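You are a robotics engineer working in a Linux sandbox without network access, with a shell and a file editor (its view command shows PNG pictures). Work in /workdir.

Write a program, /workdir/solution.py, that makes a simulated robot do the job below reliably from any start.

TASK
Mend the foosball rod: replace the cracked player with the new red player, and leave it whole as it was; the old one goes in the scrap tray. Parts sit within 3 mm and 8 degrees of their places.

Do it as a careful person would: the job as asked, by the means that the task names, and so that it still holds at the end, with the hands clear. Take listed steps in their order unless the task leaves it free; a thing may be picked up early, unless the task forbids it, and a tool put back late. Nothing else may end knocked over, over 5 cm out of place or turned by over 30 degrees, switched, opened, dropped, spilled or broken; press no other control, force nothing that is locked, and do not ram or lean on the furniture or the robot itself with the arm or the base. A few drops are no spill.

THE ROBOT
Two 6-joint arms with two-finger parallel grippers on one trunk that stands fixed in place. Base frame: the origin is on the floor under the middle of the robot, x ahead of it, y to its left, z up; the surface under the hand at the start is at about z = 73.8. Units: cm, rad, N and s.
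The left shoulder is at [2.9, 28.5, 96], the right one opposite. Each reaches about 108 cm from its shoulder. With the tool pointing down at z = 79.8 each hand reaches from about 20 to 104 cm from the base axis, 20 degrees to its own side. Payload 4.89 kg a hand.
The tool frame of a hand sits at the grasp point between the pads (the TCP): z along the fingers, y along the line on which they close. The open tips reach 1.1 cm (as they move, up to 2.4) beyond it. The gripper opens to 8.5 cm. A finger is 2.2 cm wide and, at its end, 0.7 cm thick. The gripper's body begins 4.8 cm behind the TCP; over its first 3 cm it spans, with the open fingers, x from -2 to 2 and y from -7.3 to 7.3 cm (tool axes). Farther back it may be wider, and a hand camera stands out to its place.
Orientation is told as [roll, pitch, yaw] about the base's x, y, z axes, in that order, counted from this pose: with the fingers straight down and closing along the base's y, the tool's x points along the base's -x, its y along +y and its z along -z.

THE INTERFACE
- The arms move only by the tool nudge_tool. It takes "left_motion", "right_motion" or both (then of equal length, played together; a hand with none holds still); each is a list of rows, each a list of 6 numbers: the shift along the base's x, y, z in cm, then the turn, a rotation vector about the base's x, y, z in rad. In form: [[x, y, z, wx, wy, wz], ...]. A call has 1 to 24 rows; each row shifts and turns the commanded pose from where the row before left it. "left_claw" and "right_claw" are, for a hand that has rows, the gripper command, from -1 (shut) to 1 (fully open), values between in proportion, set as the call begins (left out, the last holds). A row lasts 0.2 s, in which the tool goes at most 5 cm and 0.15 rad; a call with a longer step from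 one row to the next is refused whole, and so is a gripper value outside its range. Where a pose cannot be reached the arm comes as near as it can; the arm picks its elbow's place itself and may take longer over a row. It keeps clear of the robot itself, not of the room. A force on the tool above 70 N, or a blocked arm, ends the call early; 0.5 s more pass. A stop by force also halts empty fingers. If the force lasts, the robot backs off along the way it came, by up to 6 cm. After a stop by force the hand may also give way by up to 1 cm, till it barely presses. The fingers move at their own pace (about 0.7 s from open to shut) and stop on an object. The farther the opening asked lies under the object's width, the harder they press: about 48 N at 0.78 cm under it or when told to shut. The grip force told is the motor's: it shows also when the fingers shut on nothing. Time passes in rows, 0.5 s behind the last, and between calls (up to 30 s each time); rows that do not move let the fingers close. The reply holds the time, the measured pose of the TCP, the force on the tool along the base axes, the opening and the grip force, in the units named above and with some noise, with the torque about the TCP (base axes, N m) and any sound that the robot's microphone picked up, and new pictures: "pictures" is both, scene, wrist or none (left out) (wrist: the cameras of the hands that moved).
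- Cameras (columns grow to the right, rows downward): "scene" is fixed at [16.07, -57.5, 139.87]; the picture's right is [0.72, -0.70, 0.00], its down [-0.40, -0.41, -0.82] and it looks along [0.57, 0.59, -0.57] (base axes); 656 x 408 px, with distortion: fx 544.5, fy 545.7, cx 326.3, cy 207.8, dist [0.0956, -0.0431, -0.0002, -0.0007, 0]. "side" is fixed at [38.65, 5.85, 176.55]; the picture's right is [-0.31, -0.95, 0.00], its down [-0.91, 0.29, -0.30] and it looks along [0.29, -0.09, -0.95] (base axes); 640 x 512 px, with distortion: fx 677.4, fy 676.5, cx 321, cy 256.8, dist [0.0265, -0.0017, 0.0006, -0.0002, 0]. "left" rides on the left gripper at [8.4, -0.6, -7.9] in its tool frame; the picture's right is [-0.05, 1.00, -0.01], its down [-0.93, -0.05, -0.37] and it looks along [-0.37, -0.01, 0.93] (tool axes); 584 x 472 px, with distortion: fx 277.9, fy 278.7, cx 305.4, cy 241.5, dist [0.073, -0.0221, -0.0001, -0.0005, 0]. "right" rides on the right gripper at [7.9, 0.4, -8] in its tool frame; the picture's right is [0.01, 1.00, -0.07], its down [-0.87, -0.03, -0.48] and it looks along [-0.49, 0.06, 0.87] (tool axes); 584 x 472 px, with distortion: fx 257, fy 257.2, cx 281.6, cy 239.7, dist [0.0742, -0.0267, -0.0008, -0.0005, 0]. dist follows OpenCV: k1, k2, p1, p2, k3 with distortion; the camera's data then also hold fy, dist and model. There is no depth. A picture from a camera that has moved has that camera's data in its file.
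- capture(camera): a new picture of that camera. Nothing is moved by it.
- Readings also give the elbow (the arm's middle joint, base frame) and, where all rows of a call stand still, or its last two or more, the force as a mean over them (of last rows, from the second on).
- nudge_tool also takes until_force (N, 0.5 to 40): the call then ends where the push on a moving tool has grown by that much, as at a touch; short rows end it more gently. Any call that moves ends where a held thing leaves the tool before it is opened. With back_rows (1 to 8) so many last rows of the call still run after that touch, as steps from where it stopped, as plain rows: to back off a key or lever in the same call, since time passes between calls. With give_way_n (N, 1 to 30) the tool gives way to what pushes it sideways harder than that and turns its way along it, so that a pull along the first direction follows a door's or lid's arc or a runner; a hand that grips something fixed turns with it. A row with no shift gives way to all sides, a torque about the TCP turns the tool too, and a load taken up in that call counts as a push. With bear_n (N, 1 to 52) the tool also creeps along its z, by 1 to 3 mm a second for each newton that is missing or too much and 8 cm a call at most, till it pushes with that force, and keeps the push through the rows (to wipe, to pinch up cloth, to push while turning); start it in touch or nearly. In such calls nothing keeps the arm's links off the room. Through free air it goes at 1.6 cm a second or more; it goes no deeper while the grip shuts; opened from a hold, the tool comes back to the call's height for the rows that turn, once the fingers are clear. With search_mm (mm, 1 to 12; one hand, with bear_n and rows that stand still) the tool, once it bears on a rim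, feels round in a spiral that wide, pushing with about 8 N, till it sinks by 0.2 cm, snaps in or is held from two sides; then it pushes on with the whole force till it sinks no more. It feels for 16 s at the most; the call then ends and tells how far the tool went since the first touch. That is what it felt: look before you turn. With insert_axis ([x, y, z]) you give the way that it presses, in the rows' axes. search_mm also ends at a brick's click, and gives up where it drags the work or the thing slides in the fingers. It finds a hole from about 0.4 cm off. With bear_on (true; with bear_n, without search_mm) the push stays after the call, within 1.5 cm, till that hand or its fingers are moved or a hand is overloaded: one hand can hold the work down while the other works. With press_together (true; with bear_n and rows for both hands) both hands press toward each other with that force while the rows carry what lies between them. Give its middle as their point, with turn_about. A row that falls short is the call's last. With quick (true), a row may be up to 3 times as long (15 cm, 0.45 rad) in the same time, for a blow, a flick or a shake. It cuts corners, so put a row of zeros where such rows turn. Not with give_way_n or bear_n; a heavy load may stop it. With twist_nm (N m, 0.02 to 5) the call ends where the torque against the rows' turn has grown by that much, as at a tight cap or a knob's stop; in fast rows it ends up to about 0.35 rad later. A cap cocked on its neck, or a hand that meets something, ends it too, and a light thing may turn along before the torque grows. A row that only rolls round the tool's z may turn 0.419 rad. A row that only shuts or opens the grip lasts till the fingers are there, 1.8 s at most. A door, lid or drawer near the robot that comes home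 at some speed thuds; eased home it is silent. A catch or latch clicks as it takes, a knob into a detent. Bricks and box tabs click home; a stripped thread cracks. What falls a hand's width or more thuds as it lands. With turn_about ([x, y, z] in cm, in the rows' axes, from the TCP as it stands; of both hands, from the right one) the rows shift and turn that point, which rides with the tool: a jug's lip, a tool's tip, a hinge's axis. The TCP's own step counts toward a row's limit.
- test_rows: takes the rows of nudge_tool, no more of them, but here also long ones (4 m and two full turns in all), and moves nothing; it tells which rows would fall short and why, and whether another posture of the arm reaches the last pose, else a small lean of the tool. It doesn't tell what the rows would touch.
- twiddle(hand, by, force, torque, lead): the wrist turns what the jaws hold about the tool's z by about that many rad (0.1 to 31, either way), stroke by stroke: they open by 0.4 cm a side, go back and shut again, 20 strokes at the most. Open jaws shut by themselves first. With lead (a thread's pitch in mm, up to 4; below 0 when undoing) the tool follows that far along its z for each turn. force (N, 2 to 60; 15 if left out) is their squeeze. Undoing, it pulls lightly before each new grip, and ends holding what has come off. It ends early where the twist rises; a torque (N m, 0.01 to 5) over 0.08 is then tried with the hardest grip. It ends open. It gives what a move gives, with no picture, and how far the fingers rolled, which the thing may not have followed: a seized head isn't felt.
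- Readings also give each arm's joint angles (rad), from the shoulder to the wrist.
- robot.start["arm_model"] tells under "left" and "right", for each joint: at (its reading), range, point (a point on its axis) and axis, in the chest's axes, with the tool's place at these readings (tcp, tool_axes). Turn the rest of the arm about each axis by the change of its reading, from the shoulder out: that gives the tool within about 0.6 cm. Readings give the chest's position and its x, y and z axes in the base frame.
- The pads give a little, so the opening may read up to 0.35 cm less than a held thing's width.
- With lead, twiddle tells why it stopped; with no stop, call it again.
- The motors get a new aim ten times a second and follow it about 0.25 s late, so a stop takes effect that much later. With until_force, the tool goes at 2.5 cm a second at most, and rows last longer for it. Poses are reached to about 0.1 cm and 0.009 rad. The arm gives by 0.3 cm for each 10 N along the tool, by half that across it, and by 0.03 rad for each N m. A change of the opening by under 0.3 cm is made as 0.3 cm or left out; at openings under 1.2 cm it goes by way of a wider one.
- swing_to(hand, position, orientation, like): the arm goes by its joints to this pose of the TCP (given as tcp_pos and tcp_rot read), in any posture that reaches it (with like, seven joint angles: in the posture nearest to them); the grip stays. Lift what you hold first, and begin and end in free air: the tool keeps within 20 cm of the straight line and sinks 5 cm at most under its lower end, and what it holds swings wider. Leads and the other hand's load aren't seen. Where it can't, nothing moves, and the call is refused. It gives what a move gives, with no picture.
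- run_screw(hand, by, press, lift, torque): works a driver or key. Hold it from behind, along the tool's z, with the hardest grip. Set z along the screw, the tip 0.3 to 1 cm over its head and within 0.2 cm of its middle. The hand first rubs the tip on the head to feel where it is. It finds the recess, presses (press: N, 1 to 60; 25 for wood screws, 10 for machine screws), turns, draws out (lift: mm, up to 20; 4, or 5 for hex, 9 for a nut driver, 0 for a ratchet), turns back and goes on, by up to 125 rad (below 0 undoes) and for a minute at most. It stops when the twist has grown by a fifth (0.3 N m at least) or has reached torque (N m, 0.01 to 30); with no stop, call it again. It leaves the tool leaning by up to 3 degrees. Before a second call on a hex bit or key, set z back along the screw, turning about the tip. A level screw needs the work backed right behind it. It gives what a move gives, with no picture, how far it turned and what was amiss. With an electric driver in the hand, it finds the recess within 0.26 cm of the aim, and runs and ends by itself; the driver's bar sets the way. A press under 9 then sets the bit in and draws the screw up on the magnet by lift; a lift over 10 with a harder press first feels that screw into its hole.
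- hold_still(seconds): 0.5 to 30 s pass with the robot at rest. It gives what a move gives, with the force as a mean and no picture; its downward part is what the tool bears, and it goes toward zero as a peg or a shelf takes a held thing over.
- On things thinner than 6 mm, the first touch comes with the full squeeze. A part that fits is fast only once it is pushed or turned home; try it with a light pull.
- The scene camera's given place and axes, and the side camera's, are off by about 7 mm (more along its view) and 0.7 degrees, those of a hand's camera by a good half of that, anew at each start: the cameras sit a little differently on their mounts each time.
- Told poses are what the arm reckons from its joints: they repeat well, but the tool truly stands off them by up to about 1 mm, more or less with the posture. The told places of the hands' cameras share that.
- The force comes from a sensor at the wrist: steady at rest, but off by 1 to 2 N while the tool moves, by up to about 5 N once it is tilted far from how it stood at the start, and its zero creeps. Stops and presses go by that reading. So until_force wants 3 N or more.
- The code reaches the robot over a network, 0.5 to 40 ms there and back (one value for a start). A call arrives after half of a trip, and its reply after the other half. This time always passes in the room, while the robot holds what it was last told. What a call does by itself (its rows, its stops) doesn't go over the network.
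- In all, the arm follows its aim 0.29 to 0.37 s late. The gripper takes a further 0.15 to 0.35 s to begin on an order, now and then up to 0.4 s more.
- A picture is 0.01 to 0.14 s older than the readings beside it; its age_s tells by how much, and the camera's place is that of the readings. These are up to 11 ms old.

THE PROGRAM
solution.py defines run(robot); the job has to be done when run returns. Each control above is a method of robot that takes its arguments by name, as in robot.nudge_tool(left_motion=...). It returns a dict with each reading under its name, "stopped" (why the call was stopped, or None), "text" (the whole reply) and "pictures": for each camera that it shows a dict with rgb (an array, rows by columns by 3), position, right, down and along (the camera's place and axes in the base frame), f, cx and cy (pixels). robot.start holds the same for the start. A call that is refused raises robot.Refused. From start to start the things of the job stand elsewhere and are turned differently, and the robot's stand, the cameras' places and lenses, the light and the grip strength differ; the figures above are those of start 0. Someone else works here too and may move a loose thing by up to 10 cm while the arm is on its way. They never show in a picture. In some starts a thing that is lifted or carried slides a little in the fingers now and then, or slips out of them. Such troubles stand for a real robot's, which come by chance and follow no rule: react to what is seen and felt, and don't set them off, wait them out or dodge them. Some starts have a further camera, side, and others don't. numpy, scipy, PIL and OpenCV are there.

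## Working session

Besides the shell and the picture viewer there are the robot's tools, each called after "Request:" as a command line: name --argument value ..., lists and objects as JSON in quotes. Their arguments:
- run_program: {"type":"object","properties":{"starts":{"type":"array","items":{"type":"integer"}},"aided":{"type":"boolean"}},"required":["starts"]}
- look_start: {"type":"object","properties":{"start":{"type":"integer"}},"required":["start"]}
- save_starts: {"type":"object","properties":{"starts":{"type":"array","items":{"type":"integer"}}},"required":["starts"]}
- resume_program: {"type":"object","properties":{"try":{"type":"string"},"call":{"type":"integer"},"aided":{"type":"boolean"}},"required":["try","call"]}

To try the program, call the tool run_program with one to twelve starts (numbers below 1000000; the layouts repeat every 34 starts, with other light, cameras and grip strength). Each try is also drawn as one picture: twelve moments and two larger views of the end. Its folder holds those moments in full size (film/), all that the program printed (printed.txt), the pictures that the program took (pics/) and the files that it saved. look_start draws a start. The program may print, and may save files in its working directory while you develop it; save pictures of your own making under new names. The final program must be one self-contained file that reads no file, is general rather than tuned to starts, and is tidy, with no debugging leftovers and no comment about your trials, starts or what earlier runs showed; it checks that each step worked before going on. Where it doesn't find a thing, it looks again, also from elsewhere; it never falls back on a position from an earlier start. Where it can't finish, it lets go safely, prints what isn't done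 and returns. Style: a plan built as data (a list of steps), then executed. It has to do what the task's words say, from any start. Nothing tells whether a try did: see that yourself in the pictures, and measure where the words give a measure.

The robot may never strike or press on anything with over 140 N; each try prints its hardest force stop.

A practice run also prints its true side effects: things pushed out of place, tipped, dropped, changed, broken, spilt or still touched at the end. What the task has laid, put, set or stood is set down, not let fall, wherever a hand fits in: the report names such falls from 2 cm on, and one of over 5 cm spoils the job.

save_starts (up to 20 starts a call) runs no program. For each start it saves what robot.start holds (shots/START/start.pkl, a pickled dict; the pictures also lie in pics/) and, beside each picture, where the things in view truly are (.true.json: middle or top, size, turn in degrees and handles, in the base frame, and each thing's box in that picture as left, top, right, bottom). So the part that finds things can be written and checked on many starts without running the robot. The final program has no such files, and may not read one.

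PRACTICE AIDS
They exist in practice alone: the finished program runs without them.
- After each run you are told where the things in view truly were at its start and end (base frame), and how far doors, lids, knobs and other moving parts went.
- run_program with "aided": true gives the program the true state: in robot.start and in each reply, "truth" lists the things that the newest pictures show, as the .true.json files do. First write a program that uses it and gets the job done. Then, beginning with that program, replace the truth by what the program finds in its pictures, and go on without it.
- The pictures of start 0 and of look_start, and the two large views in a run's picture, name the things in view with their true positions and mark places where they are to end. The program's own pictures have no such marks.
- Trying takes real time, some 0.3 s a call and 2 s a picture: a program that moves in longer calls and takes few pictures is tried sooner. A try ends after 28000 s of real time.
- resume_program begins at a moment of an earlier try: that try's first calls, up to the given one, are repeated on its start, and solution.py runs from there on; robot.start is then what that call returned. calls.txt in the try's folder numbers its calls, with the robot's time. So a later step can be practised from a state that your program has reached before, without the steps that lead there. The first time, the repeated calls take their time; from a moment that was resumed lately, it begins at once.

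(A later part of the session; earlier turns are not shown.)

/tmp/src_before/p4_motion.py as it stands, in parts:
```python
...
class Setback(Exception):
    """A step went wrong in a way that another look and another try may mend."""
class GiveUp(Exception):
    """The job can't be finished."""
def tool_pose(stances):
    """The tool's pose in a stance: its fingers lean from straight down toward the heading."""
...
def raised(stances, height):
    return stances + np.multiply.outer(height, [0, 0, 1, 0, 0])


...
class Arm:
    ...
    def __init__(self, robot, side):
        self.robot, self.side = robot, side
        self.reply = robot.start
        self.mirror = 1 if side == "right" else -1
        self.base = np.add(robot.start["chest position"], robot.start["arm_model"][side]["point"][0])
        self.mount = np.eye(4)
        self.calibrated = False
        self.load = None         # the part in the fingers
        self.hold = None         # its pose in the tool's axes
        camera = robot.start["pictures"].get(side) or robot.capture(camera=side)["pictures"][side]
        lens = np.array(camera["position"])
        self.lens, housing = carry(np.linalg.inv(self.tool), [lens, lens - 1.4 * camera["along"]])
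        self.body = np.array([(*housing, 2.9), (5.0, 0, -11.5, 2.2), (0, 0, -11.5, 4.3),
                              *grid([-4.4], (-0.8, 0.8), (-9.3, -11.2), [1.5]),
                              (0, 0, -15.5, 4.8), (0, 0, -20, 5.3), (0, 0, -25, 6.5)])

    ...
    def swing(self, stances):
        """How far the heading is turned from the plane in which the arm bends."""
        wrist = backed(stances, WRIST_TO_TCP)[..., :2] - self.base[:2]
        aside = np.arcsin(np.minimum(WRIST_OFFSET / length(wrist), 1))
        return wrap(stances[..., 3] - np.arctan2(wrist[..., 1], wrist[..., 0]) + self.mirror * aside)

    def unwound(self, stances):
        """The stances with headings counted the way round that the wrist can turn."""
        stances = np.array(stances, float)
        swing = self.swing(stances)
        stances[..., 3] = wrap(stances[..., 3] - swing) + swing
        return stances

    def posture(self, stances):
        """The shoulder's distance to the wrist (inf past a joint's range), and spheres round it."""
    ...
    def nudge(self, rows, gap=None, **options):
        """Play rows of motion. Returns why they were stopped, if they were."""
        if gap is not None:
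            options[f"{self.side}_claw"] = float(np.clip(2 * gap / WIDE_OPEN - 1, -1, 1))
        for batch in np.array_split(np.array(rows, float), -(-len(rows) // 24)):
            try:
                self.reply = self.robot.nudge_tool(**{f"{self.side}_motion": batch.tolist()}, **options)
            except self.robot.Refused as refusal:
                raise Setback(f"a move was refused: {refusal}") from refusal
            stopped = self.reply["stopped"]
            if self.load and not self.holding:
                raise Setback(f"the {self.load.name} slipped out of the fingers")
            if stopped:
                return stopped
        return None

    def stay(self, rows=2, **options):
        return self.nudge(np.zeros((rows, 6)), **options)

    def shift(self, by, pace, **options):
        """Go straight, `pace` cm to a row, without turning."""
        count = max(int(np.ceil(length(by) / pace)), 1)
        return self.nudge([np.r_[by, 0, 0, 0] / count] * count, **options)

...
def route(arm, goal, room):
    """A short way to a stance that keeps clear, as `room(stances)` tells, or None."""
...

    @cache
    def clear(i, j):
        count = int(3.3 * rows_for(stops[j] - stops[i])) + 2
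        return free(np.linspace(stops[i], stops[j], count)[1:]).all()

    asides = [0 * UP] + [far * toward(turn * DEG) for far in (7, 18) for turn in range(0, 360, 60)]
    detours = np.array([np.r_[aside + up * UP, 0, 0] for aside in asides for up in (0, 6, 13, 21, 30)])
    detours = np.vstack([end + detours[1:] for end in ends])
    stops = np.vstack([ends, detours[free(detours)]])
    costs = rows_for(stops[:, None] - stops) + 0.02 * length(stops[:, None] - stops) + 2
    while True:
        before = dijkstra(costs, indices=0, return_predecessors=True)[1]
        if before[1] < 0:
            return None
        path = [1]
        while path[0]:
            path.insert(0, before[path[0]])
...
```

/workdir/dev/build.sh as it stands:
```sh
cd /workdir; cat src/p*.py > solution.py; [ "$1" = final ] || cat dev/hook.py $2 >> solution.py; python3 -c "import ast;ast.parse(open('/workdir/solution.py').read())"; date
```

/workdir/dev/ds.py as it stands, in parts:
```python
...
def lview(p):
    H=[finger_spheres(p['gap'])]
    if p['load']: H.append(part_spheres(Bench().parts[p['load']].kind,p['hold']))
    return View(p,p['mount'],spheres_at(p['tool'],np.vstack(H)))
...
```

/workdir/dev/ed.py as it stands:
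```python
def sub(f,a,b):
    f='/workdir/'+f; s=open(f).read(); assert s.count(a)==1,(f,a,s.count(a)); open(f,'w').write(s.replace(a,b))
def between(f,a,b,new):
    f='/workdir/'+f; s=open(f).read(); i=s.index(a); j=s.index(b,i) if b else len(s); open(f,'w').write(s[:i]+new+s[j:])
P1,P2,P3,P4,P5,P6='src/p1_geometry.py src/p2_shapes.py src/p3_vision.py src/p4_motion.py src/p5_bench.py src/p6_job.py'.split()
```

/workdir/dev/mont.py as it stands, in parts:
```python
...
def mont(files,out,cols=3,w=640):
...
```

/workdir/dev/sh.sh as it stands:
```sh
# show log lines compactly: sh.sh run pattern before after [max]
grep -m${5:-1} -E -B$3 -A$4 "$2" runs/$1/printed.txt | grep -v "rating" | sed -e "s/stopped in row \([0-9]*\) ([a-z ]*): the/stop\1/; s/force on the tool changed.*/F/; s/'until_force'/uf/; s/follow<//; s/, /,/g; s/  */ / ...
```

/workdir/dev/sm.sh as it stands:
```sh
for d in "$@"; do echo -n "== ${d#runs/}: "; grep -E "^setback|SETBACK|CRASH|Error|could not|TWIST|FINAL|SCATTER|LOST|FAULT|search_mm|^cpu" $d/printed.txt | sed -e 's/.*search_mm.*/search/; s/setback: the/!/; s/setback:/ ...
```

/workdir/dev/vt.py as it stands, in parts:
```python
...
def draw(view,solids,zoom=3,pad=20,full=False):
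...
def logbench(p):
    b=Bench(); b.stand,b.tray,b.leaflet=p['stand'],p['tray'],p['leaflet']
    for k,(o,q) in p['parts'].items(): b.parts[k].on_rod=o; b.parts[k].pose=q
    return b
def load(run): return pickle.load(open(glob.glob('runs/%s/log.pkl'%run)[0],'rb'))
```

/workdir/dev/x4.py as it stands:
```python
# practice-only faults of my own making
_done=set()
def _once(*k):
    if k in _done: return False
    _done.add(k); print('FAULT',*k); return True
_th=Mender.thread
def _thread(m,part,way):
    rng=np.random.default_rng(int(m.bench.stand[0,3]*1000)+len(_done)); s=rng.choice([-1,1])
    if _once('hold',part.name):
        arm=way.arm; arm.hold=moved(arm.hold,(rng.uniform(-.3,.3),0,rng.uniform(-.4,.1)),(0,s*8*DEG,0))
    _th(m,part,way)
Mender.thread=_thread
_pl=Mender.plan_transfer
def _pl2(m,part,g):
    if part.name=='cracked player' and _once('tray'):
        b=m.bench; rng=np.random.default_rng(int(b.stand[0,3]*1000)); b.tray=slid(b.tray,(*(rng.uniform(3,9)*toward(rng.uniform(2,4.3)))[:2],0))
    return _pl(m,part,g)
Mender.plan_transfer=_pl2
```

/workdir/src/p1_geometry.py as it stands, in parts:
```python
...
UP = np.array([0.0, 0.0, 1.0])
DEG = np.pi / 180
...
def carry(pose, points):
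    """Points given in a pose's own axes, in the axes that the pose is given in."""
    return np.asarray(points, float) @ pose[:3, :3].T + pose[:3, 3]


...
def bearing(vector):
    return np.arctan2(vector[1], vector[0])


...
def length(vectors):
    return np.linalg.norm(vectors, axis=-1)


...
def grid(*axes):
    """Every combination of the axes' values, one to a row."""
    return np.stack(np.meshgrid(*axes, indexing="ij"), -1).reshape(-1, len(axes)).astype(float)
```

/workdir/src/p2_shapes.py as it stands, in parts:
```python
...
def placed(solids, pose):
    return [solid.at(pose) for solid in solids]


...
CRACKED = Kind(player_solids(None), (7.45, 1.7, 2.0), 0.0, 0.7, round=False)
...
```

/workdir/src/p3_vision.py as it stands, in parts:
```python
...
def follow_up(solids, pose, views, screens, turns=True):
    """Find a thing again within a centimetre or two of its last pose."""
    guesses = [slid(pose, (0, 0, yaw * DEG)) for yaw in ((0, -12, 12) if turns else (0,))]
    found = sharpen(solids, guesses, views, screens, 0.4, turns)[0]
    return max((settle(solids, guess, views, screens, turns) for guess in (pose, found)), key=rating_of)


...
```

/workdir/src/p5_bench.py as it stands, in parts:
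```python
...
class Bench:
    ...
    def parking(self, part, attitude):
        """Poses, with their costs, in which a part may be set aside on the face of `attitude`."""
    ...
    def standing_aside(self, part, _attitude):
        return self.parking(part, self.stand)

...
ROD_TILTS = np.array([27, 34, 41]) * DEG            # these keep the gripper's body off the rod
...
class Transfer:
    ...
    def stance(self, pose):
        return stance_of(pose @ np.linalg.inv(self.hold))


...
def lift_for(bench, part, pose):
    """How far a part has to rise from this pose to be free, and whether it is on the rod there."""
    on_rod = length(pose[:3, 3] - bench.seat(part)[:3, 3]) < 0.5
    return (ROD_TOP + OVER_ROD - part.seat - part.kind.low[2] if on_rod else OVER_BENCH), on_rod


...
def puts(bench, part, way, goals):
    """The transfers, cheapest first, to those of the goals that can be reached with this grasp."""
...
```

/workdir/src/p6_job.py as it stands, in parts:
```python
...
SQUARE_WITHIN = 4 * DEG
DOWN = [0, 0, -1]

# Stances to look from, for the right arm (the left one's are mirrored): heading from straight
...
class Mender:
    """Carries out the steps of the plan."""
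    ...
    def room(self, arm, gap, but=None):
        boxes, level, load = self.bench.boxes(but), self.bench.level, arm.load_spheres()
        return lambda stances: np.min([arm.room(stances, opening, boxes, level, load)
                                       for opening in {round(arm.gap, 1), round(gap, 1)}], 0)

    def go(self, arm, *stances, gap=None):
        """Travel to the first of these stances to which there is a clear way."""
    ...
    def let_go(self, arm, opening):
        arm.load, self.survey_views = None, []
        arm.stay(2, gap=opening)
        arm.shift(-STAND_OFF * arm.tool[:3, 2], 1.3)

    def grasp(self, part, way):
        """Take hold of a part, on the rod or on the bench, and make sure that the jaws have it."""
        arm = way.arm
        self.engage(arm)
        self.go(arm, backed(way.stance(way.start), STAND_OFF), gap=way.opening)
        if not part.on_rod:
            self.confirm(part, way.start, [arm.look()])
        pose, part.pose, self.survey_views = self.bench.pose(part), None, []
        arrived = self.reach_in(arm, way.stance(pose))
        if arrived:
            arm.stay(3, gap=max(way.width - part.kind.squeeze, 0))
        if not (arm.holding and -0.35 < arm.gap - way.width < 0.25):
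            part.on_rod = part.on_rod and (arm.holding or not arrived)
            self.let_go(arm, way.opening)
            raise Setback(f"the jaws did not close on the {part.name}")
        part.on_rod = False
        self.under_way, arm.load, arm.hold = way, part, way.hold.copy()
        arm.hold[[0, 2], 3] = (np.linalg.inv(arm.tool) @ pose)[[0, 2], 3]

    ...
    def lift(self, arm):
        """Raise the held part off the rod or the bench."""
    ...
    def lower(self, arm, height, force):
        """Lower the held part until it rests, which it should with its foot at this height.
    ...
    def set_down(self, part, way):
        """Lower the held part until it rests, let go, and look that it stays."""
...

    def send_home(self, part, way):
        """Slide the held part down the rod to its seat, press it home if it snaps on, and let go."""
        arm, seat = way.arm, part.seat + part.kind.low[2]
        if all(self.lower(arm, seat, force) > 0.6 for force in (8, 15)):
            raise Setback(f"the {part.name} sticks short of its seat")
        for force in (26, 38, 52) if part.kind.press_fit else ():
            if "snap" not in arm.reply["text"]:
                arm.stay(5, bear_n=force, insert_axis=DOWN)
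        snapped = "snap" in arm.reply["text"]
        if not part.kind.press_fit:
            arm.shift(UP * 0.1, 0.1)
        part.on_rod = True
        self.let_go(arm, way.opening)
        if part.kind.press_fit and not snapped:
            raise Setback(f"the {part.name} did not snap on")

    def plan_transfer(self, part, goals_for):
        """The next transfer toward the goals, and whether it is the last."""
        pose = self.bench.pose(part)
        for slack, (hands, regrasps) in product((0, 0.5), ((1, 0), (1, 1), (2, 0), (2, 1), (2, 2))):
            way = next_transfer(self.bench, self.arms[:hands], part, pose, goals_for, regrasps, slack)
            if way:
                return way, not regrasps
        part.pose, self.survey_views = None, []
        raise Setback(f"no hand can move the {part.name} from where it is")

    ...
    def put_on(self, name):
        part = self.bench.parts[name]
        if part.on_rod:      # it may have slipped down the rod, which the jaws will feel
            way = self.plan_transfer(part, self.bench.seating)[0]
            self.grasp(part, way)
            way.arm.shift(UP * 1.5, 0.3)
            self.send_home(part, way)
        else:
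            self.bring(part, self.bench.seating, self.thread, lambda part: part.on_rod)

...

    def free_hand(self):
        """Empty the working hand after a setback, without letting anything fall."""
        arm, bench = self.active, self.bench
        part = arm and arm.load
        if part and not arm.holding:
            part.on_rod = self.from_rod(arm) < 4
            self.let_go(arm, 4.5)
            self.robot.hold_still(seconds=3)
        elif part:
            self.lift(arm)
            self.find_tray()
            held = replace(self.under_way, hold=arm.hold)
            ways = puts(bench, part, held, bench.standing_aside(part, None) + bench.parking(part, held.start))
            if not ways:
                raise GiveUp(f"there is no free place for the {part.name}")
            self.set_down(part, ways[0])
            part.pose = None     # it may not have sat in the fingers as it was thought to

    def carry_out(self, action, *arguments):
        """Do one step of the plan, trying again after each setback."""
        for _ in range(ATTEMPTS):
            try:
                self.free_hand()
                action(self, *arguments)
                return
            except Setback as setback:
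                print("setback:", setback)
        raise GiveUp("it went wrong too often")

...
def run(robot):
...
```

Request:
resume_program --try "013_start45" --call 259

```text
start 45: the program ran to its end; ended at 607 s after 5 calls; force stops 0; side effects: rod spacer is still touched; picture: runs/014_start45/film.png
truly, at the start (base frame, cm): rubber bumper middle [82.2, -20.9, 78.9], turned -83.0 degrees; red player middle [82.4, -22.2, 80.8], turned -83.0 degrees; white spacer middle [82.2, -20.9, 83.6], turned -83.0 degrees; red player middle [77.7, -32.7, 75.6], turned -74.0 degrees; white spacer middle [82.2, -21.0, 89.2], turned -83.0 degrees; red player middle [82.4, -22.2, 91.9], turned -83.0 degrees; rubber bumper middle [82.2, -21.0, 93.9], turned -83.0 degrees; black rod grip middle [82.2, -20.9, 99.8], turned -83.0 degrees; cracked player middle [82.4, -22.2, 86.4], turned -83.0 degrees; scrap tray top [81.1, 3.8, 75.0], turned -93.0 degrees
truly, at the end (base frame, cm): 
start 602.2 [82.1, -20.77, 101.01] [-53.8  26.1] [-0.7, 0.8, -0.4] [ 0.08 -0.13  0.04] 1.48 None
12 603.5 [82.08, -20.75, 100.87] [-53.9  26.6] [-3.8, 1.1, 12.0] [ 0.07 -0.27  0.05] 1.48 None
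20 604.8 [82.06, -20.73, 100.81] [-54.   26.9] [-4.1, 0.4, 18.4] [ 0.06 -0.33  0.07] 1.48 None
28 606.0 [82.06, -20.69, 99.78] [-53.9  26.8] [-4.6, 1.8, 8.7] [ 0.01 -0.41  0.04] 1.48 None
36 607.3 [82.09, -20.71, 97.38] [-53.9  26.1] [-3.5, 2.0, 0.2] [ 0.03 -0.14  0.05] 1.48 None
```

Request:
resume_program --try "013_start46" --call 331

```text
start 46: the program ran to its end; ended at 770 s after 5 calls; force stops 0; side effects: rod player is still touched; picture: runs/015_start46/film.png
truly, at the start (base frame, cm): rubber bumper middle [83.9, -20.1, 77.7], turned -129.0 degrees; red player middle [83.1, -21.1, 79.6], turned -129.0 degrees; white spacer middle [83.9, -20.1, 82.4], turned -129.0 degrees; red player middle [76.7, -15.0, 74.4], turned 4.0 degrees; white spacer middle [83.9, -20.1, 87.9], turned -129.0 degrees; red player middle [83.1, -21.1, 90.7], turned -129.0 degrees; rubber bumper middle [83.9, -20.1, 92.6], turned -129.0 degrees; black rod grip middle [83.9, -20.1, 98.5], turned -129.0 degrees; cracked player middle [83.1, -21.1, 85.1], turned -129.0 degrees; scrap tray top [103.0, 0.2, 73.8], turned -123.0 degrees
truly, at the end (base frame, cm): rubber bumper middle [83.9, -20.1, 77.7], turned -129.0 degrees; red player middle [83.1, -21.1, 79.6], turned -129.0 degrees; white spacer middle [83.9, -20.1, 82.4], turned -129.0 degrees; red player middle [82.9, -20.9, 85.2], turned -140.0 degrees; white spacer middle [83.9, -20.0, 88.0], turned 68.0 degrees; red player middle [83.2, -21.1, 93.8], turned -128.0 degrees; rubber bumper middle [85.0, -32.2, 74.3], turned 117.0 degrees; black rod grip middle [73.2, -38.4, 77.1], turned -46.0 degrees; cracked player middle [101.4, -1.5, 74.8], turned -39.0 degrees; scrap tray top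 [103.0, 0.2, 73.8], turned -123.0 degrees; scrap tray middle [103.0, 0.2, 74.8], turned -123.0 degrees; foosball leaflet middle [96.2, -54.3, 86.6], turned -125.0 degrees
start 765.5 [83.29, -20.8, 99.27] [52.3 34.2] [0.6, 1.6, -1.5] [-0.    0.01  0.05] 1.71 stopped in row 4 (right hand): the force on the tool changed by as much as was asked; the commanded pose now lies on the row's line, as far along as the tool got
12 766.8 [83.29, -20.81, 99.25] [52.5 34.2] [0.8, 2.3, 13.0] [0.04 0.25 0.13] 1.71 None
20 768.0 [83.31, -20.77, 99.18] [52.4 34.5] [-0.6, 2.1, 19.6] [0.06 0.15 0.13] 1.71 None
28 769.2 [83.34, -20.76, 97.36] [52.6 34.1] [1.5, 0.5, -1.2] [-0.08  0.01  0.02] 1.71 None
36 770.4 [83.37, -20.78, 95.61] [52.6 34.2] [0.0, 2.6, 0.0] [-0.06 -0.08  0.04] 1.71 None
```

```bash
cd /workdir && python3 - <<'E'
exec(open('dev/ed.py').read())
between(P6,'    def send_home(','    def plan_transfer(','''    def send_home(self, part, way):
        """Slide the held part down the rod to its seat, and let go.

        It takes a push if it is to snap on, or if it binds because it sits askew in the fingers.
        """
        arm, seat = way.arm, part.seat + part.kind.low[2]
        binds = self.lower(arm, seat, 8) > 0.6
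        for force in PUSHES:
            if binds or (part.kind.press_fit and not arm.heard_snap):
                arm.stay(5, bear_n=force, insert_axis=DOWN)
                binds = binds and self.lower(arm, seat, 8) > 0.6
        if binds and not arm.heard_snap:
            raise Setback(f"the {part.name} sticks short of its seat")
        if not part.kind.press_fit:
            arm.shift(UP * 0.1, 0.1)
        part.on_rod = True
        self.let_go(arm, way.opening)
        if part.kind.press_fit and not arm.heard_snap:
            raise Setback(f"the {part.name} did not snap on")

''')
sub(P6,'''DOWN = [0, 0, -1]
''','''PUSHES = (26, 38, 52)                           # down the rod, one after the other as needed
DOWN = [0, 0, -1]
''')
sub(P6,'''        part.on_rod = False
        self.under_way''','''        part.on_rod = arm.heard_snap = False
        self.under_way''')
sub(P6,'''            way.arm.shift(UP * 1.5, 0.3)
''','''            way.arm.shift(UP * 1.5, 0.3)
            way.arm.heard_snap = False
''')
sub(P4,'''        camera = robot.start''','''        self.heard_snap = False
        camera = robot.start''')
sub(P4,'''            stopped = self.reply["stopped"]
''','''            stopped = self.reply["stopped"]
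            self.heard_snap |= "snap" in self.reply["text"]
''')
between(P6,'''        elif part:
            self.lift(arm)''','    def carry_out','''        elif part:
            self.lift(arm)
            self.set_down(part, self.way_back(part, self.under_way))
            part.pose = None     # it may not have sat in the fingers as it was thought to

''')
sub(P6,'''    def free_hand(self):
        """Empty the working hand after a setback, without letting anything fall."""
        arm, bench = self.active, self.bench
''','''    def way_back(self, part, way):
        """Where a held part goes if its transfer has failed: where it lay, or to another place."""
        bench = self.bench
        bench.bare_spots = bench.bare_spots[length(bench.bare_spots - way.goal[:3, 3]) > 10]
        if not lift_for(bench, part, way.start)[1]:
            return replace(way, goal=way.start)
        ways = puts(bench, part, way, bench.standing_aside(part, way.start))
        if not ways:
            raise GiveUp(f"there is no free place for the {part.name}")
        return ways[0]

    def free_hand(self):
        """Empty the working hand after a setback, without letting anything fall."""
        arm = self.active
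''')
E
grep -h -o "heard: [a-z, ]*" runs/011*/printed.txt | sed 's/\(, thud\)\+/,../' | sort | uniq -c; grep -h "snap" runs/011*/printed.txt | awk '{print $4}' | sort | uniq -c; bash dev/build.sh
```

```text
      8 heard: pop
      8 heard: snap
      2 heard: thud
      1 heard: thud,..
      8 stay<send_home<thread
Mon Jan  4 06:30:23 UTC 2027
```

```bash
cd /workdir && python3 - <<'E'
exec(open('dev/ed.py').read())
sub(P6,'''            way.arm.heard_snap = False
''','')
sub(P6,'''        if not lift_for(bench, part, way.start)[1]:
            return replace(way, goal=way.start)
        ways = puts(bench, part, way, bench.standing_aside(part, way.start))
''','''        if way.goal is not way.start and not lift_for(bench, part, way.start)[1]:
            return replace(way, goal=way.start)
        ways = puts(bench, part, way, bench.parking(part, way.start))
''')
sub(P6,'''            self.set_down(part, self.way_back(part, self.under_way))
''','''            self.under_way = self.way_back(part, self.under_way)
            self.set_down(part, self.under_way)
''')
sub(P5,'''    arm = way.arm
    targets, costs = (np.array(column) for column in zip(*goals))
''','''    arm = way.arm
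    targets = np.reshape([pose for pose, _ in goals], (-1, 4, 4))
    costs = np.array([cost for _, cost in goals])
''')
E
bash dev/build.sh dev dev/x4.py
```

```text
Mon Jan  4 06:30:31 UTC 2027
```

Request:
run_program --starts '[46,39]' --aided true

```text
start 46: the program ran to its end; ended at 745 s after 315 calls; force stops 0; side effects: none; picture: runs/016_start46/film.png
truly, at the start (base frame, cm): rubber bumper middle [83.9, -20.1, 77.7], turned -129.0 degrees; red player middle [83.1, -21.1, 79.6], turned -129.0 degrees; white spacer middle [83.9, -20.1, 82.4], turned -129.0 degrees; red player middle [76.7, -15.0, 74.4], turned 4.0 degrees; white spacer middle [83.9, -20.1, 87.9], turned -129.0 degrees; red player middle [83.1, -21.1, 90.7], turned -129.0 degrees; rubber bumper middle [83.9, -20.1, 92.6], turned -129.0 degrees; black rod grip middle [83.9, -20.1, 98.5], turned -129.0 degrees; cracked player middle [83.1, -21.1, 85.1], turned -129.0 degrees; scrap tray top [103.0, 0.2, 73.8], turned -123.0 degrees
truly, at the end (base frame, cm): rubber bumper middle [83.9, -20.1, 77.7], turned -128.0 degrees; red player middle [83.1, -21.1, 79.6], turned -128.0 degrees; white spacer middle [83.9, -20.1, 82.4], turned -128.0 degrees; red player middle [83.1, -21.1, 85.1], turned -128.0 degrees; white spacer middle [84.0, -20.0, 87.9], turned -130.0 degrees; red player middle [83.2, -21.1, 90.7], turned -128.0 degrees; rubber bumper middle [83.9, -20.1, 92.6], turned -125.0 degrees; black rod grip middle [83.9, -20.1, 98.5], turned -122.0 degrees; cracked player middle [102.3, 0.4, 74.8], turned 156.0 degrees; scrap tray top [103.0, 0.2, 73.8], turned -123.0 degrees; white bumper body middle [46.4, -59.6, 74.9], turned -106.0 degrees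; skirt spring middle [42.4, -54.3, 73.8], turned -87.0 degrees; pinball playfield piece middle [31.5, -74.7, 76.9], turned -82.0 degrees; yellow bumper skirt middle [45.1, -44.0, 74.2], turned -143.0 degrees; red bumper cap middle [54.8, -53.4, 74.4], turned -129.0 degrees
                                                                                                                                                                                                                                                                                                                                                                                                                                                                                                                                                                                                                                                                                                                                                                                                                                                                                                                                                                                                                                                                                                                                                                                                                                                                                                                                                                                                                                                                                                                                                                                                                                                                                                                                                                                                                                                                                                                                                                                                                                                                                                                                                                                                             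                                                                                                                                                                                                                                                                                                                                                                                     .

start 39: the program ran to its end; ended at 478 s after 220 calls; force stops 0; side effects: none; picture: runs/016_start39/film.png
truly, at the start (base frame, cm): rubber bumper middle [68.7, -33.5, 78.1], turned -94.0 degrees; red player middle [68.6, -34.8, 80.0], turned -94.0 degrees; white spacer middle [68.7, -33.5, 82.8], turned -94.0 degrees; red player middle [56.2, -47.1, 74.8], turned 24.0 degrees; white spacer middle [68.7, -33.5, 88.4], turned -94.0 degrees; red player middle [68.6, -34.8, 91.2], turned -94.0 degrees; rubber bumper middle [68.7, -33.5, 93.1], turned -94.0 degrees; black rod grip middle [68.7, -33.5, 99.0], turned -94.0 degrees; cracked player middle [68.6, -34.8, 85.6], turned -94.0 degrees; scrap tray top [73.7, -7.9, 74.2], turned -81.0 degrees; scrap tray middle [73.7, -7.9, 75.2], turned -81.0 degrees; yellow bumper skirt middle [52.4, -73.9, 74.7], turned -48.0 degrees
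truly, at the end (base frame, cm): rubber bumper middle [68.7, -33.5, 78.1], turned -94.0 degrees; red player middle [68.6, -34.8, 80.0], turned -94.0 degrees; white spacer middle [68.7, -33.5, 82.8], turned -94.0 degrees; red player middle [68.6, -34.7, 85.6], turned -94.0 degrees; white spacer middle [68.7, -33.5, 88.4], turned -92.0 degrees; red player middle [68.6, -34.8, 91.1], turned -94.0 degrees; rubber bumper middle [68.7, -33.5, 93.1], turned -91.0 degrees; black rod grip middle [68.7, -33.5, 99.0], turned -98.0 degrees; cracked player middle [74.0, -8.4, 75.2], turned 130.0 degrees; scrap tray top [73.7, -7.9, 74.2], turned -81.0 degrees
                                                                                                                                                                                                                                                                                                                                                                                                                                                                                                                                                                                                                                                                                                                                                                                                                                                                                                                                                                                                                                                                                                                                                                                                                                                                                                                                                                                                                                                                                                                                                                                                                                                                                                                                                                                                              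                                                                                                                                                                                                                                                                                                                                                                                                                                                                                                                                                                                                                                                                                                                                                                                    .
```

```bash
cd /workdir && bash dev/sm.sh runs/016_*
```

```text
== 016_start39: FAULT tray;FAULT hold new;search;FAULT hold spacer;search;FAULT hold top;search;FAULT hold bumper;FAULT hold grip;search;bot 0.0 /1;new 0.0 /1;top 0.0 /1;cpu 40;

== 016_start46: FAULT tray;! something lies under the cracked;! cracked gone;3 !re is no clear way for the hand;FAULT hold new;search;FAULT hold spacer;search;FAULT hold top;search;FAULT hold bumper;search;FAULT hold grip;search;bot 0.0 /1;new 0.0 /1;top 1.5 /1;cpu 136;
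```

```bash
cd /workdir && bash dev/sh.sh 016_start46 "something lies" 2 150 1 125 | grep -vE "look_from|trim|stay<" | head -48
```

```text
 #71 173.2 r lower<set_down 15 {uf: 4} [98.33,-3.58,79.0] F [-0.5,-1.7,0.5] gap 1.71 38.6 ['stop5 F
 stop at 2.45
setback: something lies under the cracked player
 #72 174.2 r shift<lift<free_hand 2 [98.35,-3.58,80.19] F [-0.1,-1.1,-1.3] gap 1.71 38.6 
 #73 177.7 r go<convey 14 [83.83,-10.65,84.32] F [-0.3,-1.3,-1.3] gap 1.71 38.7 
 #74 181.1 r go<convey 14 [67.71,-26.05,80.12] F [0.7,-0.1,-0.9] gap 1.71 38.9 
 #75 184.1 r lower<set_down<free_hand 15 {uf: 4} [67.75,-26.04,76.22] F [0.4,0.7,0.4] gap 1.71 38.0 ['stop12 F
 stop at 0.02
 #77 187.0 r shift<let_go<set_down 4 [65.72,-28.62,79.97] F [0.2,-0.1,-1.4] gap 3.92 
CMP confirm cracked player err [0.02 0.08 0.01] yaw -129/-129 tilt 0/0
 #83 201.8 r go<look_at 9 [66.07,-26.53,85.17] F [0.0,0.2,-0.3] gap 8.53 0.1 
 #85 204.4 r go<look_at 10 [67.04,-27.8,85.21] F [0.1,0.5,-0.4] gap 8.53 
PLAN cracked player left True cost 17.1 w 1.7 [ 12. -9. 3. 180. -30.] [-25. -1. 3. -90. -30.] cpu 8.1
 #87 218.8 r go<withdraw 16 [37.99,-58.0,116.05] F [-0.6,1.0,-0.4] gap 8.53 
 #100 243.3 l go<grasp 15 [70.82,-22.35,80.61] F [-0.9,-0.1,1.3] gap 3.89 
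CMP confirm cracked player None [[66.5,-32.4,74.4]]
setback: the cracked player is not where it was
 #106 260.5 l go<look_at 13 [63.6,-29.33,83.83] F [-0.2,-1.1,-1.4] gap 8.47 0.1 
 #108 263.3 l go<look_at 10 [67.75,-27.96,83.85] F [-1.5,-1.2,0.5] gap 8.47 
PLAN cracked player right False cost 1.1 w 1.7 [ 20. -6. 3. 180. 10.] [ 14. -9. 3. 150. 10.] cpu 9.3
 #110 279.2 l go<withdraw 14 [52.27,16.73,100.6] F [-0.3,-0.7,-0.6] gap 8.47 0.2 
 #111 282.5 l go<withdraw 13 [37.96,58.0,116.09] F [0.2,0.0,-0.3] gap 8.47 
 #112 286.1 r go<grasp 15 [66.6,-32.34,81.05] F [-0.7,0.7,-0.3] gap 3.89 
CMP confirm cracked player err [ 0.05 -0.02 0.01] yaw -129/-129 tilt 0/0
 #114 288.9 r shift<reach_in<grasp 10 {uf: 6} [67.18,-31.71,76.13] F [-1.0,0.6,-0.6] gap 3.89 0.1 
 #116 292.3 r shift<lift 5 [67.16,-31.7,80.11] F [-0.1,0.7,-0.9] gap 1.71 38.6 
 #117 294.1 r go<convey 6 [68.5,-25.85,80.18] F [-0.7,0.2,-0.8] gap 1.71 39.0 
 #118 297.5 r lower<set_down 16 {uf: 4} [68.46,-25.84,76.15] F [-0.1,0.1,0.4] gap 1.71 39.0 ['stop14 F
 stop at 0.02
 #120 300.5 r shift<let_go<set_down 4 [67.66,-26.17,81.09] F [0.0,0.3,-0.9] gap 3.92 
CMP confirm cracked player err [-0.01 0.02 0.01] yaw -159/-158 tilt 0/0
PLAN cracked player left True cost 13.0 w 1.7 [ 15. -9. 3. -30. -52.] [-27. 2. 3. -90. -52.] cpu 7.9
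 #122 312.5 r go<withdraw 16 [38.0,-57.85,115.93] F [-0.2,0.5,-1.3] gap 3.92 0.1 
 #123 316.8 l go<grasp 14 [51.48,13.46,96.83] F [2.0,0.7,0.3] gap 3.92 
 #124 320.8 l go<grasp 13 [64.03,-27.75,79.09] F [0.9,-1.5,-3.0] gap 3.92 
CMP confirm cracked player err [-0.01 0.02 0.01] yaw -159/-158 tilt 0/0
 #127 324.8 l shift<reach_in<grasp 11 {uf: 6} [67.44,-26.22,75.83] F [0.5,-1.9,-2.9] gap 3.92 0.2 
 #129 328.1 l shift<lift 5 [67.44,-26.23,79.91] F [1.1,-1.4,-3.8] gap 1.71 39.0 
setback: there is no clear way for the hand
 #130 330.9 l go<convey 2 [67.45,-26.22,79.8] F [0.9,-1.4,-3.4] gap 1.71 38.8 
 #131 334.1 l lower<set_down<free_hand 15 {uf: 4} [67.48,-26.25,75.85] F [1.7,-1.5,-2.5] gap 1.71 38.7 ['stop13 F
 stop at 0.01
 #133 336.9 l shift<let_go<set_down 4 [63.85,-27.67,78.95] F [1.3,-1.0,-3.8] gap 3.92 0.1 
CMP confirm cracked player err [0.03 0.01 0.01] yaw -159/-158 tilt 0/0
 #140 355.4 l go<look_at 12 [66.51,-24.75,84.63] F [-0.8,-0.6,-0.7] gap 8.53 
 #142 358.3 l go<look_at 11 [68.8,-21.93,83.81] F [-1.1,-1.2,0.4] gap 8.53 0.1 
```

```bash
cd /workdir && export OMP_NUM_THREADS=1 OPENBLAS_NUM_THREADS=1; grep -E "PLAN cracked" runs/016_start46/printed.txt | tail -3 | sed 's/  */ /g'; cat >> dev/ev.py <<'E'
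class Fake:
    def __init__(s,d): s.start=d
def setst(a,st,gap):
    P=tool_pose(st); a.reply={a.side+'_tcp_pos':P[:3,3],a.side+'_tcp_rot':Rotation.from_matrix(P[:3,:3]@np.diag([-1,1,-1])).as_euler('xyz'),a.side+'_finger_gap':gap}
def full(run,n):
    p=next(p for p in load(run) if p['n']>=n); m=Mender(Fake(pickle.load(open('shots/%d/start.pkl'%(int(run[9:])%34),'rb')))); b=m.bench=logbench(p); T=b.stand
    b.bare_spots=carry(T,grid(np.arange(-27,28,3),np.arange(-15,10,3),[0]))
    top=np.array([np.r_[carry(T,UP*30),bearing(T[:3,0])+k,ROD_TILTS[0]] for k in(0,np.pi)]); m.arms.sort(key=lambda a:a.posture(top)[0].min())
    return m,p
E
cat > dev/t4.py <<'E'
from ev import *
m,p=full('016_start46',101); v=lview(p); q=p['parts']['cracked player'][1]; f,r=follow_up(CRACKED.solids,q,[v],()); print(r,err(f,q))
mont([draw(v,placed(CRACKED.solids,q),2,60),draw(v,placed(CRACKED.solids,f),2,60)],'v/a.png',2,300)
m,p=full('016_start46',125); b=m.bench; part=b.parts['cracked player']; w,l=m.plan_transfer(part,b.scrapping); a=w.arm; d=np.array([1,1,1,1/DEG,1/DEG])
s,g=a.unwound(raised(w.stance(w.start),4)),a.unwound(raised(w.stance(w.goal),4)); print(s*d,g*d); setst(a,s,1.7); a.load,a.hold=part,w.hold; part.pose=None
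R=m.room(a,1.7); L=np.linspace(s,g,12); print(R(L),a.posture(L)[0],a.swing(L),route(a,g,R) is None)
for h in(10,20,28): print(R(raised(L,h)))
E
python3 dev/t4.py
```

```text
PLAN cracked player left True cost 13.8 w 1.7 [ 15. -9. 3. -30. -52.] [-27. 2. 3. -90. -52.] cpu 7.4
PLAN cracked player left True cost 11.5 w 1.7 [ 15. -9. 3. -30. -52.] [-27. 2. 3. -90. -52.] cpu 7.8
PLAN cracked player left True cost 13.8 w 1.7 [ 16. -9. 3. 149. 38.] [-27. 1. 3. 104. 38.] cpu 7.6
0.08198362631191307 [ 1.06 -1.7   0.   -1.29]
[  67.52  -26.21   79.97 -158.52  -52.  ] [102.3    0.26  80.32 141.48 -52.  ]
[ 6.97 -1.   -1.   -1.   -1.   -1.   -1.   -1.   -1.   -1.    1.28  1.68] [ 76.79  84.8   94.36 101.96 106.4  107.46 105.14  99.67  91.74  84.23  80.48  79.49] [-1.88 -1.44 -1.03 -0.65 -0.28  0.08  0.45  0.83  1.23  1.67  2.15  2.67] True
[11.38 -1.   -1.   -1.   -1.   -1.   -1.   -1.   -1.   -1.   11.23 11.34]
[12.87 -1.   -1.   -1.   -1.   -1.   -1.   -1.   -1.   -1.   -1.   15.43]
[15.3 -1.  -1.  -1.  -1.  -1.  -1.  -1.  -1.  -1.  -1.  -1. ]
```

View /workdir/v/a.png

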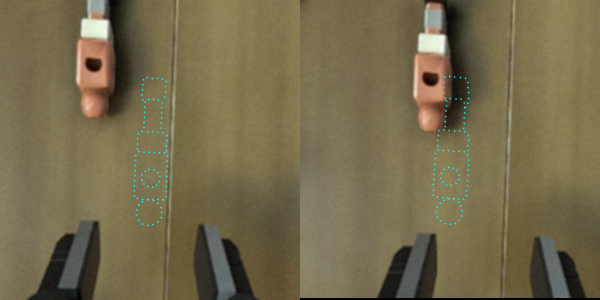

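```bash
cd /workdir && export OMP_NUM_THREADS=1 OPENBLAS_NUM_THREADS=1; python3 - <<'E'
exec(open('dev/ed.py').read())
sub(P4,'''    detours = np.vstack([end + detours[1:] for end in ends])
''','''    untilted = ends * (1, 1, 1, 1, 0)
    detours = np.vstack([end + detours[1:] for end in ends] + [end + detours[1::3] for end in untilted])
''')
E
time python3 dev/t4.py | sed -n 3p | rev | cut -c1-8 | rev
cat > dev/x6.py <<'E'
# practice-only faults of my own making: wrong belief about where parked parts are
_done=set()
_po=Mender.plan_transfer
def _pl3(m,part,g):
    b=m.bench
    if g==b.seating and part.name not in _done and not part.on_rod and part.name!='new player':
        _done.add(part.name); print('FAULT lost',part.name); part.pose=None; m.survey_views=[]; raise Setback('x')
    return _po(m,part,g)
Mender.plan_transfer=_pl3
E
bash dev/build.sh
```

```text
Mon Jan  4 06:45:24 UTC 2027bash: rev: command not found
bash: rev: command not found

real	0m11.215s
user	0m10.977s
sys	0m0.105s
```

Request:
run_program --starts '[103,106,108,111,116,118,121,122,123,125]'

```text
start 103: the program ran to its end; ended at 406 s after 172 calls; force stops 0; side effects: none; picture: runs/017_start103/film.png
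truly, at the start (base frame, cm): rubber bumper middle [67.5, -13.7, 78.0], turned -90.0 degrees; red player middle [67.5, -15.0, 79.9], turned -90.0 degrees; white spacer middle [67.5, -13.7, 82.7], turned -90.0 degrees; red player middle [52.9, -19.7, 74.7], turned -79.0 degrees; white spacer middle [67.5, -13.8, 88.3], turned -90.0 degrees; red player middle [67.5, -15.0, 91.1], turned -90.0 degrees; rubber bumper middle [67.5, -13.8, 93.0], turned -90.0 degrees; black rod grip middle [67.5, -13.7, 98.9], turned -90.0 degrees; cracked player middle [67.5, -15.0, 85.5], turned -90.0 degrees; scrap tray top [69.0, 13.5, 74.1], turned -76.0 degrees; scrap tray middle [69.0, 13.5, 75.1], turned -76.0 degrees; red bumper cap middle [61.2, -56.7, 74.7], turned -124.0 degrees
truly, at the end (base frame, cm): rubber bumper middle [67.5, -13.7, 78.0], turned -89.0 degrees; red player middle [67.5, -15.0, 79.9], turned -89.0 degrees; white spacer middle [67.5, -13.7, 82.7], turned -89.0 degrees; red player middle [67.5, -15.0, 85.5], turned -89.0 degrees; white spacer middle [67.5, -13.7, 88.3], turned -94.0 degrees; red player middle [67.5, -15.0, 91.1], turned -89.0 degrees; rubber bumper middle [67.5, -13.7, 93.0], turned -72.0 degrees; black rod grip middle [67.5, -13.7, 98.9], turned -90.0 degrees; cracked player middle [68.3, 12.9, 75.1], turned -164.0 degrees; scrap tray top [69.0, 13.5, 74.1], turned -76.0 degrees; yellow bumper skirt middle [48.5, -61.4, 74.6], turned -81.0 degrees
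                                                                                                                                                                                                                                                                                                                                                                                                                                                                                                                                                                                                                                                                                                                                                                                                                                                                                                                                                                                                                                                                                                                                                                                                                                                                                                                                                                                                                                                                                                                                                                                                                                                                                                                                                                                                                                                                                                                                                                                                                                                                                                                                                                                                                                                                                                                                                                                                                                                                                                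                                                                                                  .

start 106: the program ran to its end; ended at 402 s after 172 calls; force stops 0; side effects: none; picture: runs/017_start106/film.png
truly, at the start (base frame, cm): rubber bumper middle [65.5, 6.8, 78.8], turned -79.0 degrees; red player middle [65.7, 5.5, 80.7], turned -79.0 degrees; white spacer middle [65.5, 6.8, 83.5], turned -79.0 degrees; red player middle [77.7, 10.5, 75.5], turned 75.0 degrees; white spacer middle [65.5, 6.7, 89.0], turned -79.0 degrees; red player middle [65.7, 5.5, 91.8], turned -79.0 degrees; rubber bumper middle [65.5, 6.7, 93.7], turned -79.0 degrees; black rod grip middle [65.5, 6.8, 99.6], turned -79.0 degrees; cracked player middle [65.7, 5.5, 86.2], turned -79.0 degrees; scrap tray top [63.5, 32.4, 74.9], turned -73.0 degrees; scrap tray middle [63.5, 32.4, 75.9], turned -73.0 degrees; valve plunger middle [63.5, 51.6, 76.9], turned -77.0 degrees; plunger rest middle [63.3, 52.5, 75.6], turned -77.0 degrees; red bumper cap middle [67.8, -37.6, 75.5], turned -80.0 degrees
truly, at the end (base frame, cm): rubber bumper middle [65.5, 6.8, 78.8], turned -79.0 degrees; red player middle [65.7, 5.5, 80.7], turned -79.0 degrees; white spacer middle [65.5, 6.8, 83.5], turned -79.0 degrees; red player middle [65.7, 5.6, 86.2], turned -79.0 degrees; white spacer middle [65.5, 6.8, 89.0], turned -68.0 degrees; red player middle [65.7, 5.5, 91.8], turned -80.0 degrees; rubber bumper middle [65.5, 6.8, 93.8], turned -80.0 degrees; black rod grip middle [65.5, 6.8, 99.6], turned -79.0 degrees; cracked player middle [63.0, 33.3, 75.9], turned -140.0 degrees; scrap tray top [63.5, 32.4, 74.9], turned -73.0 degrees
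                                                                                                                                                                                                                                                                                                                                                                                                                                                                                                                                                                                                                                                                                                                                                                                                                                                                                                                                                                                                                                                                                                                                                                                                                                                                                                                                                                                                                                                                                                                                                                                                                                                                                                                                                                                                                                                                                                                                                                                                                                                                                                                                                                                                                                                                                                                                                                                                                                                                                                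                                                                                                  .

start 108: the program ran to its end; ended at 428 s after 175 calls; force stops 0; side effects: none; picture: runs/017_start108/film.png
truly, at the start (base frame, cm): rubber bumper middle [76.1, -9.9, 78.7], turned -86.0 degrees; red player middle [76.2, -11.2, 80.6], turned -86.0 degrees; white spacer middle [76.1, -9.9, 83.4], turned -86.0 degrees; red player middle [66.7, 1.3, 75.4], turned -145.0 degrees; white spacer middle [76.1, -9.9, 88.9], turned -86.0 degrees; red player middle [76.2, -11.2, 91.7], turned -86.0 degrees; rubber bumper middle [76.1, -9.9, 93.6], turned -86.0 degrees; black rod grip middle [76.1, -9.9, 99.5], turned -86.0 degrees; cracked player middle [76.2, -11.2, 86.1], turned -86.0 degrees; scrap tray top [78.8, 18.0, 74.8], turned -72.0 degrees; scrap tray middle [78.8, 18.0, 75.8], turned -72.0 degrees
truly, at the end (base frame, cm): rubber bumper middle [76.1, -9.9, 78.7], turned -87.0 degrees; red player middle [76.2, -11.2, 80.6], turned -87.0 degrees; white spacer middle [76.1, -9.9, 83.4], turned -87.0 degrees; red player middle [76.1, -11.2, 86.1], turned -88.0 degrees; white spacer middle [76.1, -9.9, 88.9], turned -88.0 degrees; red player middle [76.2, -11.2, 91.7], turned -86.0 degrees; rubber bumper middle [76.1, -9.9, 93.6], turned -82.0 degrees; black rod grip middle [76.1, -9.9, 99.5], turned -86.0 degrees; cracked player middle [78.5, 17.5, 75.8], turned -162.0 degrees; scrap tray top [78.8, 18.0, 74.8], turned -72.0 degrees
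                                                                                                                                                                                                                                                                                                                                                                                                                                                                                                                                                                                                                                                                                                                                                                                                                                                                                                                                                                                                                                                                                                                                                                                                                                                                                                                                                                                                                                                                                                                                                                                                                                                                                                                                                                                                                                                                                                                                                                                                                                                                                                                                                                                                                                                                                                                                                                                                                                                                                                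                                                                                                  .

start 111: the program ran to its end; ended at 379 s after 164 calls; force stops 0; side effects: none; picture: runs/017_start111/film.png
truly, at the start (base frame, cm): rubber bumper middle [73.4, -37.2, 77.5], turned -89.0 degrees; red player middle [73.4, -38.5, 79.3], turned -89.0 degrees; white spacer middle [73.4, -37.2, 82.1], turned -89.0 degrees; red player middle [81.5, -52.2, 74.2], turned -69.0 degrees; white spacer middle [73.4, -37.2, 87.7], turned -89.0 degrees; red player middle [73.4, -38.5, 90.5], turned -89.0 degrees; rubber bumper middle [73.4, -37.3, 92.4], turned -89.0 degrees; black rod grip middle [73.4, -37.2, 98.3], turned -89.0 degrees; cracked player middle [73.4, -38.5, 84.9], turned -89.0 degrees; scrap tray top [77.9, -13.3, 73.6], turned -88.0 degrees
truly, at the end (base frame, cm): rubber bumper middle [73.4, -37.2, 77.5], turned -89.0 degrees; red player middle [73.4, -38.5, 79.3], turned -89.0 degrees; white spacer middle [73.4, -37.2, 82.1], turned -89.0 degrees; red player middle [73.4, -38.4, 84.9], turned -89.0 degrees; white spacer middle [73.4, -37.2, 87.7], turned -88.0 degrees; red player middle [73.4, -38.5, 90.5], turned -89.0 degrees; rubber bumper middle [73.4, -37.2, 92.4], turned -90.0 degrees; black rod grip middle [73.4, -37.2, 98.3], turned -89.0 degrees; cracked player middle [77.7, -13.6, 74.6], turned -179.0 degrees; scrap tray top [77.9, -13.3, 73.6], turned -88.0 degrees
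                                                                                                                                                                                                                                                                                                                                                                                                                                                                                                                                                                                                                                                                                                                                                                                                                                                                                                                                                                                                                                                                                                                                                                                                                                                                                                                                                                                                                                                                                                                                                                                                                                                                                                                                                                                                                                                                                                                                                                                                                                                                                                                                                                                                                                                                                                                                                                                                                                                                                                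                                                                                                  .

start 116: the program ran to its end; ended at 411 s after 166 calls; force stops 0; side effects: none; picture: runs/017_start116/film.png
truly, at the start (base frame, cm): rubber bumper middle [73.4, -20.6, 79.0], turned -80.0 degrees; red player middle [73.6, -21.9, 80.9], turned -80.0 degrees; white spacer middle [73.4, -20.7, 83.7], turned -80.0 degrees; red player middle [84.8, -17.2, 75.7], turned 124.0 degrees; white spacer middle [73.4, -20.7, 89.3], turned -80.0 degrees; red player middle [73.6, -21.9, 92.0], turned -80.0 degrees; rubber bumper middle [73.4, -20.7, 93.9], turned -80.0 degrees; black rod grip middle [73.4, -20.6, 99.9], turned -80.0 degrees; cracked player middle [73.6, -21.9, 86.5], turned -80.0 degrees; scrap tray top [71.3, 7.3, 75.1], turned -86.0 degrees
truly, at the end (base frame, cm): rubber bumper middle [73.4, -20.6, 79.0], turned -81.0 degrees; red player middle [73.6, -21.9, 80.9], turned -81.0 degrees; white spacer middle [73.4, -20.7, 83.7], turned -81.0 degrees; red player middle [73.6, -21.9, 86.5], turned -81.0 degrees; white spacer middle [73.4, -20.6, 89.3], turned -81.0 degrees; red player middle [73.6, -21.9, 92.0], turned -81.0 degrees; rubber bumper middle [73.4, -20.7, 94.0], turned -83.0 degrees; black rod grip middle [73.4, -20.6, 99.9], turned -80.0 degrees; cracked player middle [70.9, 6.9, 76.1], turned -110.0 degrees; scrap tray top [71.3, 7.3, 75.1], turned -86.0 degrees; ball lever middle [57.8, 69.5, 78.9], turned -80.0 degrees
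                                                                                                                                                                                                                                                                                                                                                                                                                                                                                                                                                                                                                                                                                                                                                                                                                                                                                                                                                                                                                                                                                                                                                                                                                                                                                                                                                                                                                                                                                                                                                                                                                                                                                                                                                                                                                                                                                                                                                                                                                                                                                                                                                                                                                                                                                                                                                                                                                                                                                                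                                                                                                  .

start 118: the program ran to its end; ended at 373 s after 162 calls; force stops 0; side effects: none; picture: runs/017_start118/film.png
truly, at the start (base frame, cm): rubber bumper middle [80.2, -17.4, 78.1], turned -85.0 degrees; red player middle [80.3, -18.7, 79.9], turned -85.0 degrees; white spacer middle [80.2, -17.4, 82.7], turned -85.0 degrees; red player middle [66.5, -28.5, 74.8], turned -88.0 degrees; white spacer middle [80.2, -17.5, 88.3], turned -85.0 degrees; red player middle [80.3, -18.7, 91.1], turned -85.0 degrees; rubber bumper middle [80.2, -17.5, 93.0], turned -85.0 degrees; black rod grip middle [80.2, -17.4, 98.9], turned -85.0 degrees; cracked player middle [80.3, -18.7, 85.5], turned -85.0 degrees; scrap tray top [81.8, 6.9, 74.2], turned -66.0 degrees
truly, at the end (base frame, cm): rubber bumper middle [80.2, -17.4, 78.1], turned -85.0 degrees; red player middle [80.3, -18.7, 79.9], turned -85.0 degrees; white spacer middle [80.2, -17.4, 82.7], turned -85.0 degrees; red player middle [80.3, -18.7, 85.5], turned -85.0 degrees; white spacer middle [80.2, -17.4, 88.3], turned -83.0 degrees; red player middle [80.3, -18.7, 91.1], turned -85.0 degrees; rubber bumper middle [80.2, -17.5, 93.0], turned -84.0 degrees; black rod grip middle [80.2, -17.4, 98.9], turned -84.0 degrees; cracked player middle [81.5, 6.6, 75.2], turned -160.0 degrees; scrap tray top [81.8, 6.9, 74.2], turned -66.0 degrees
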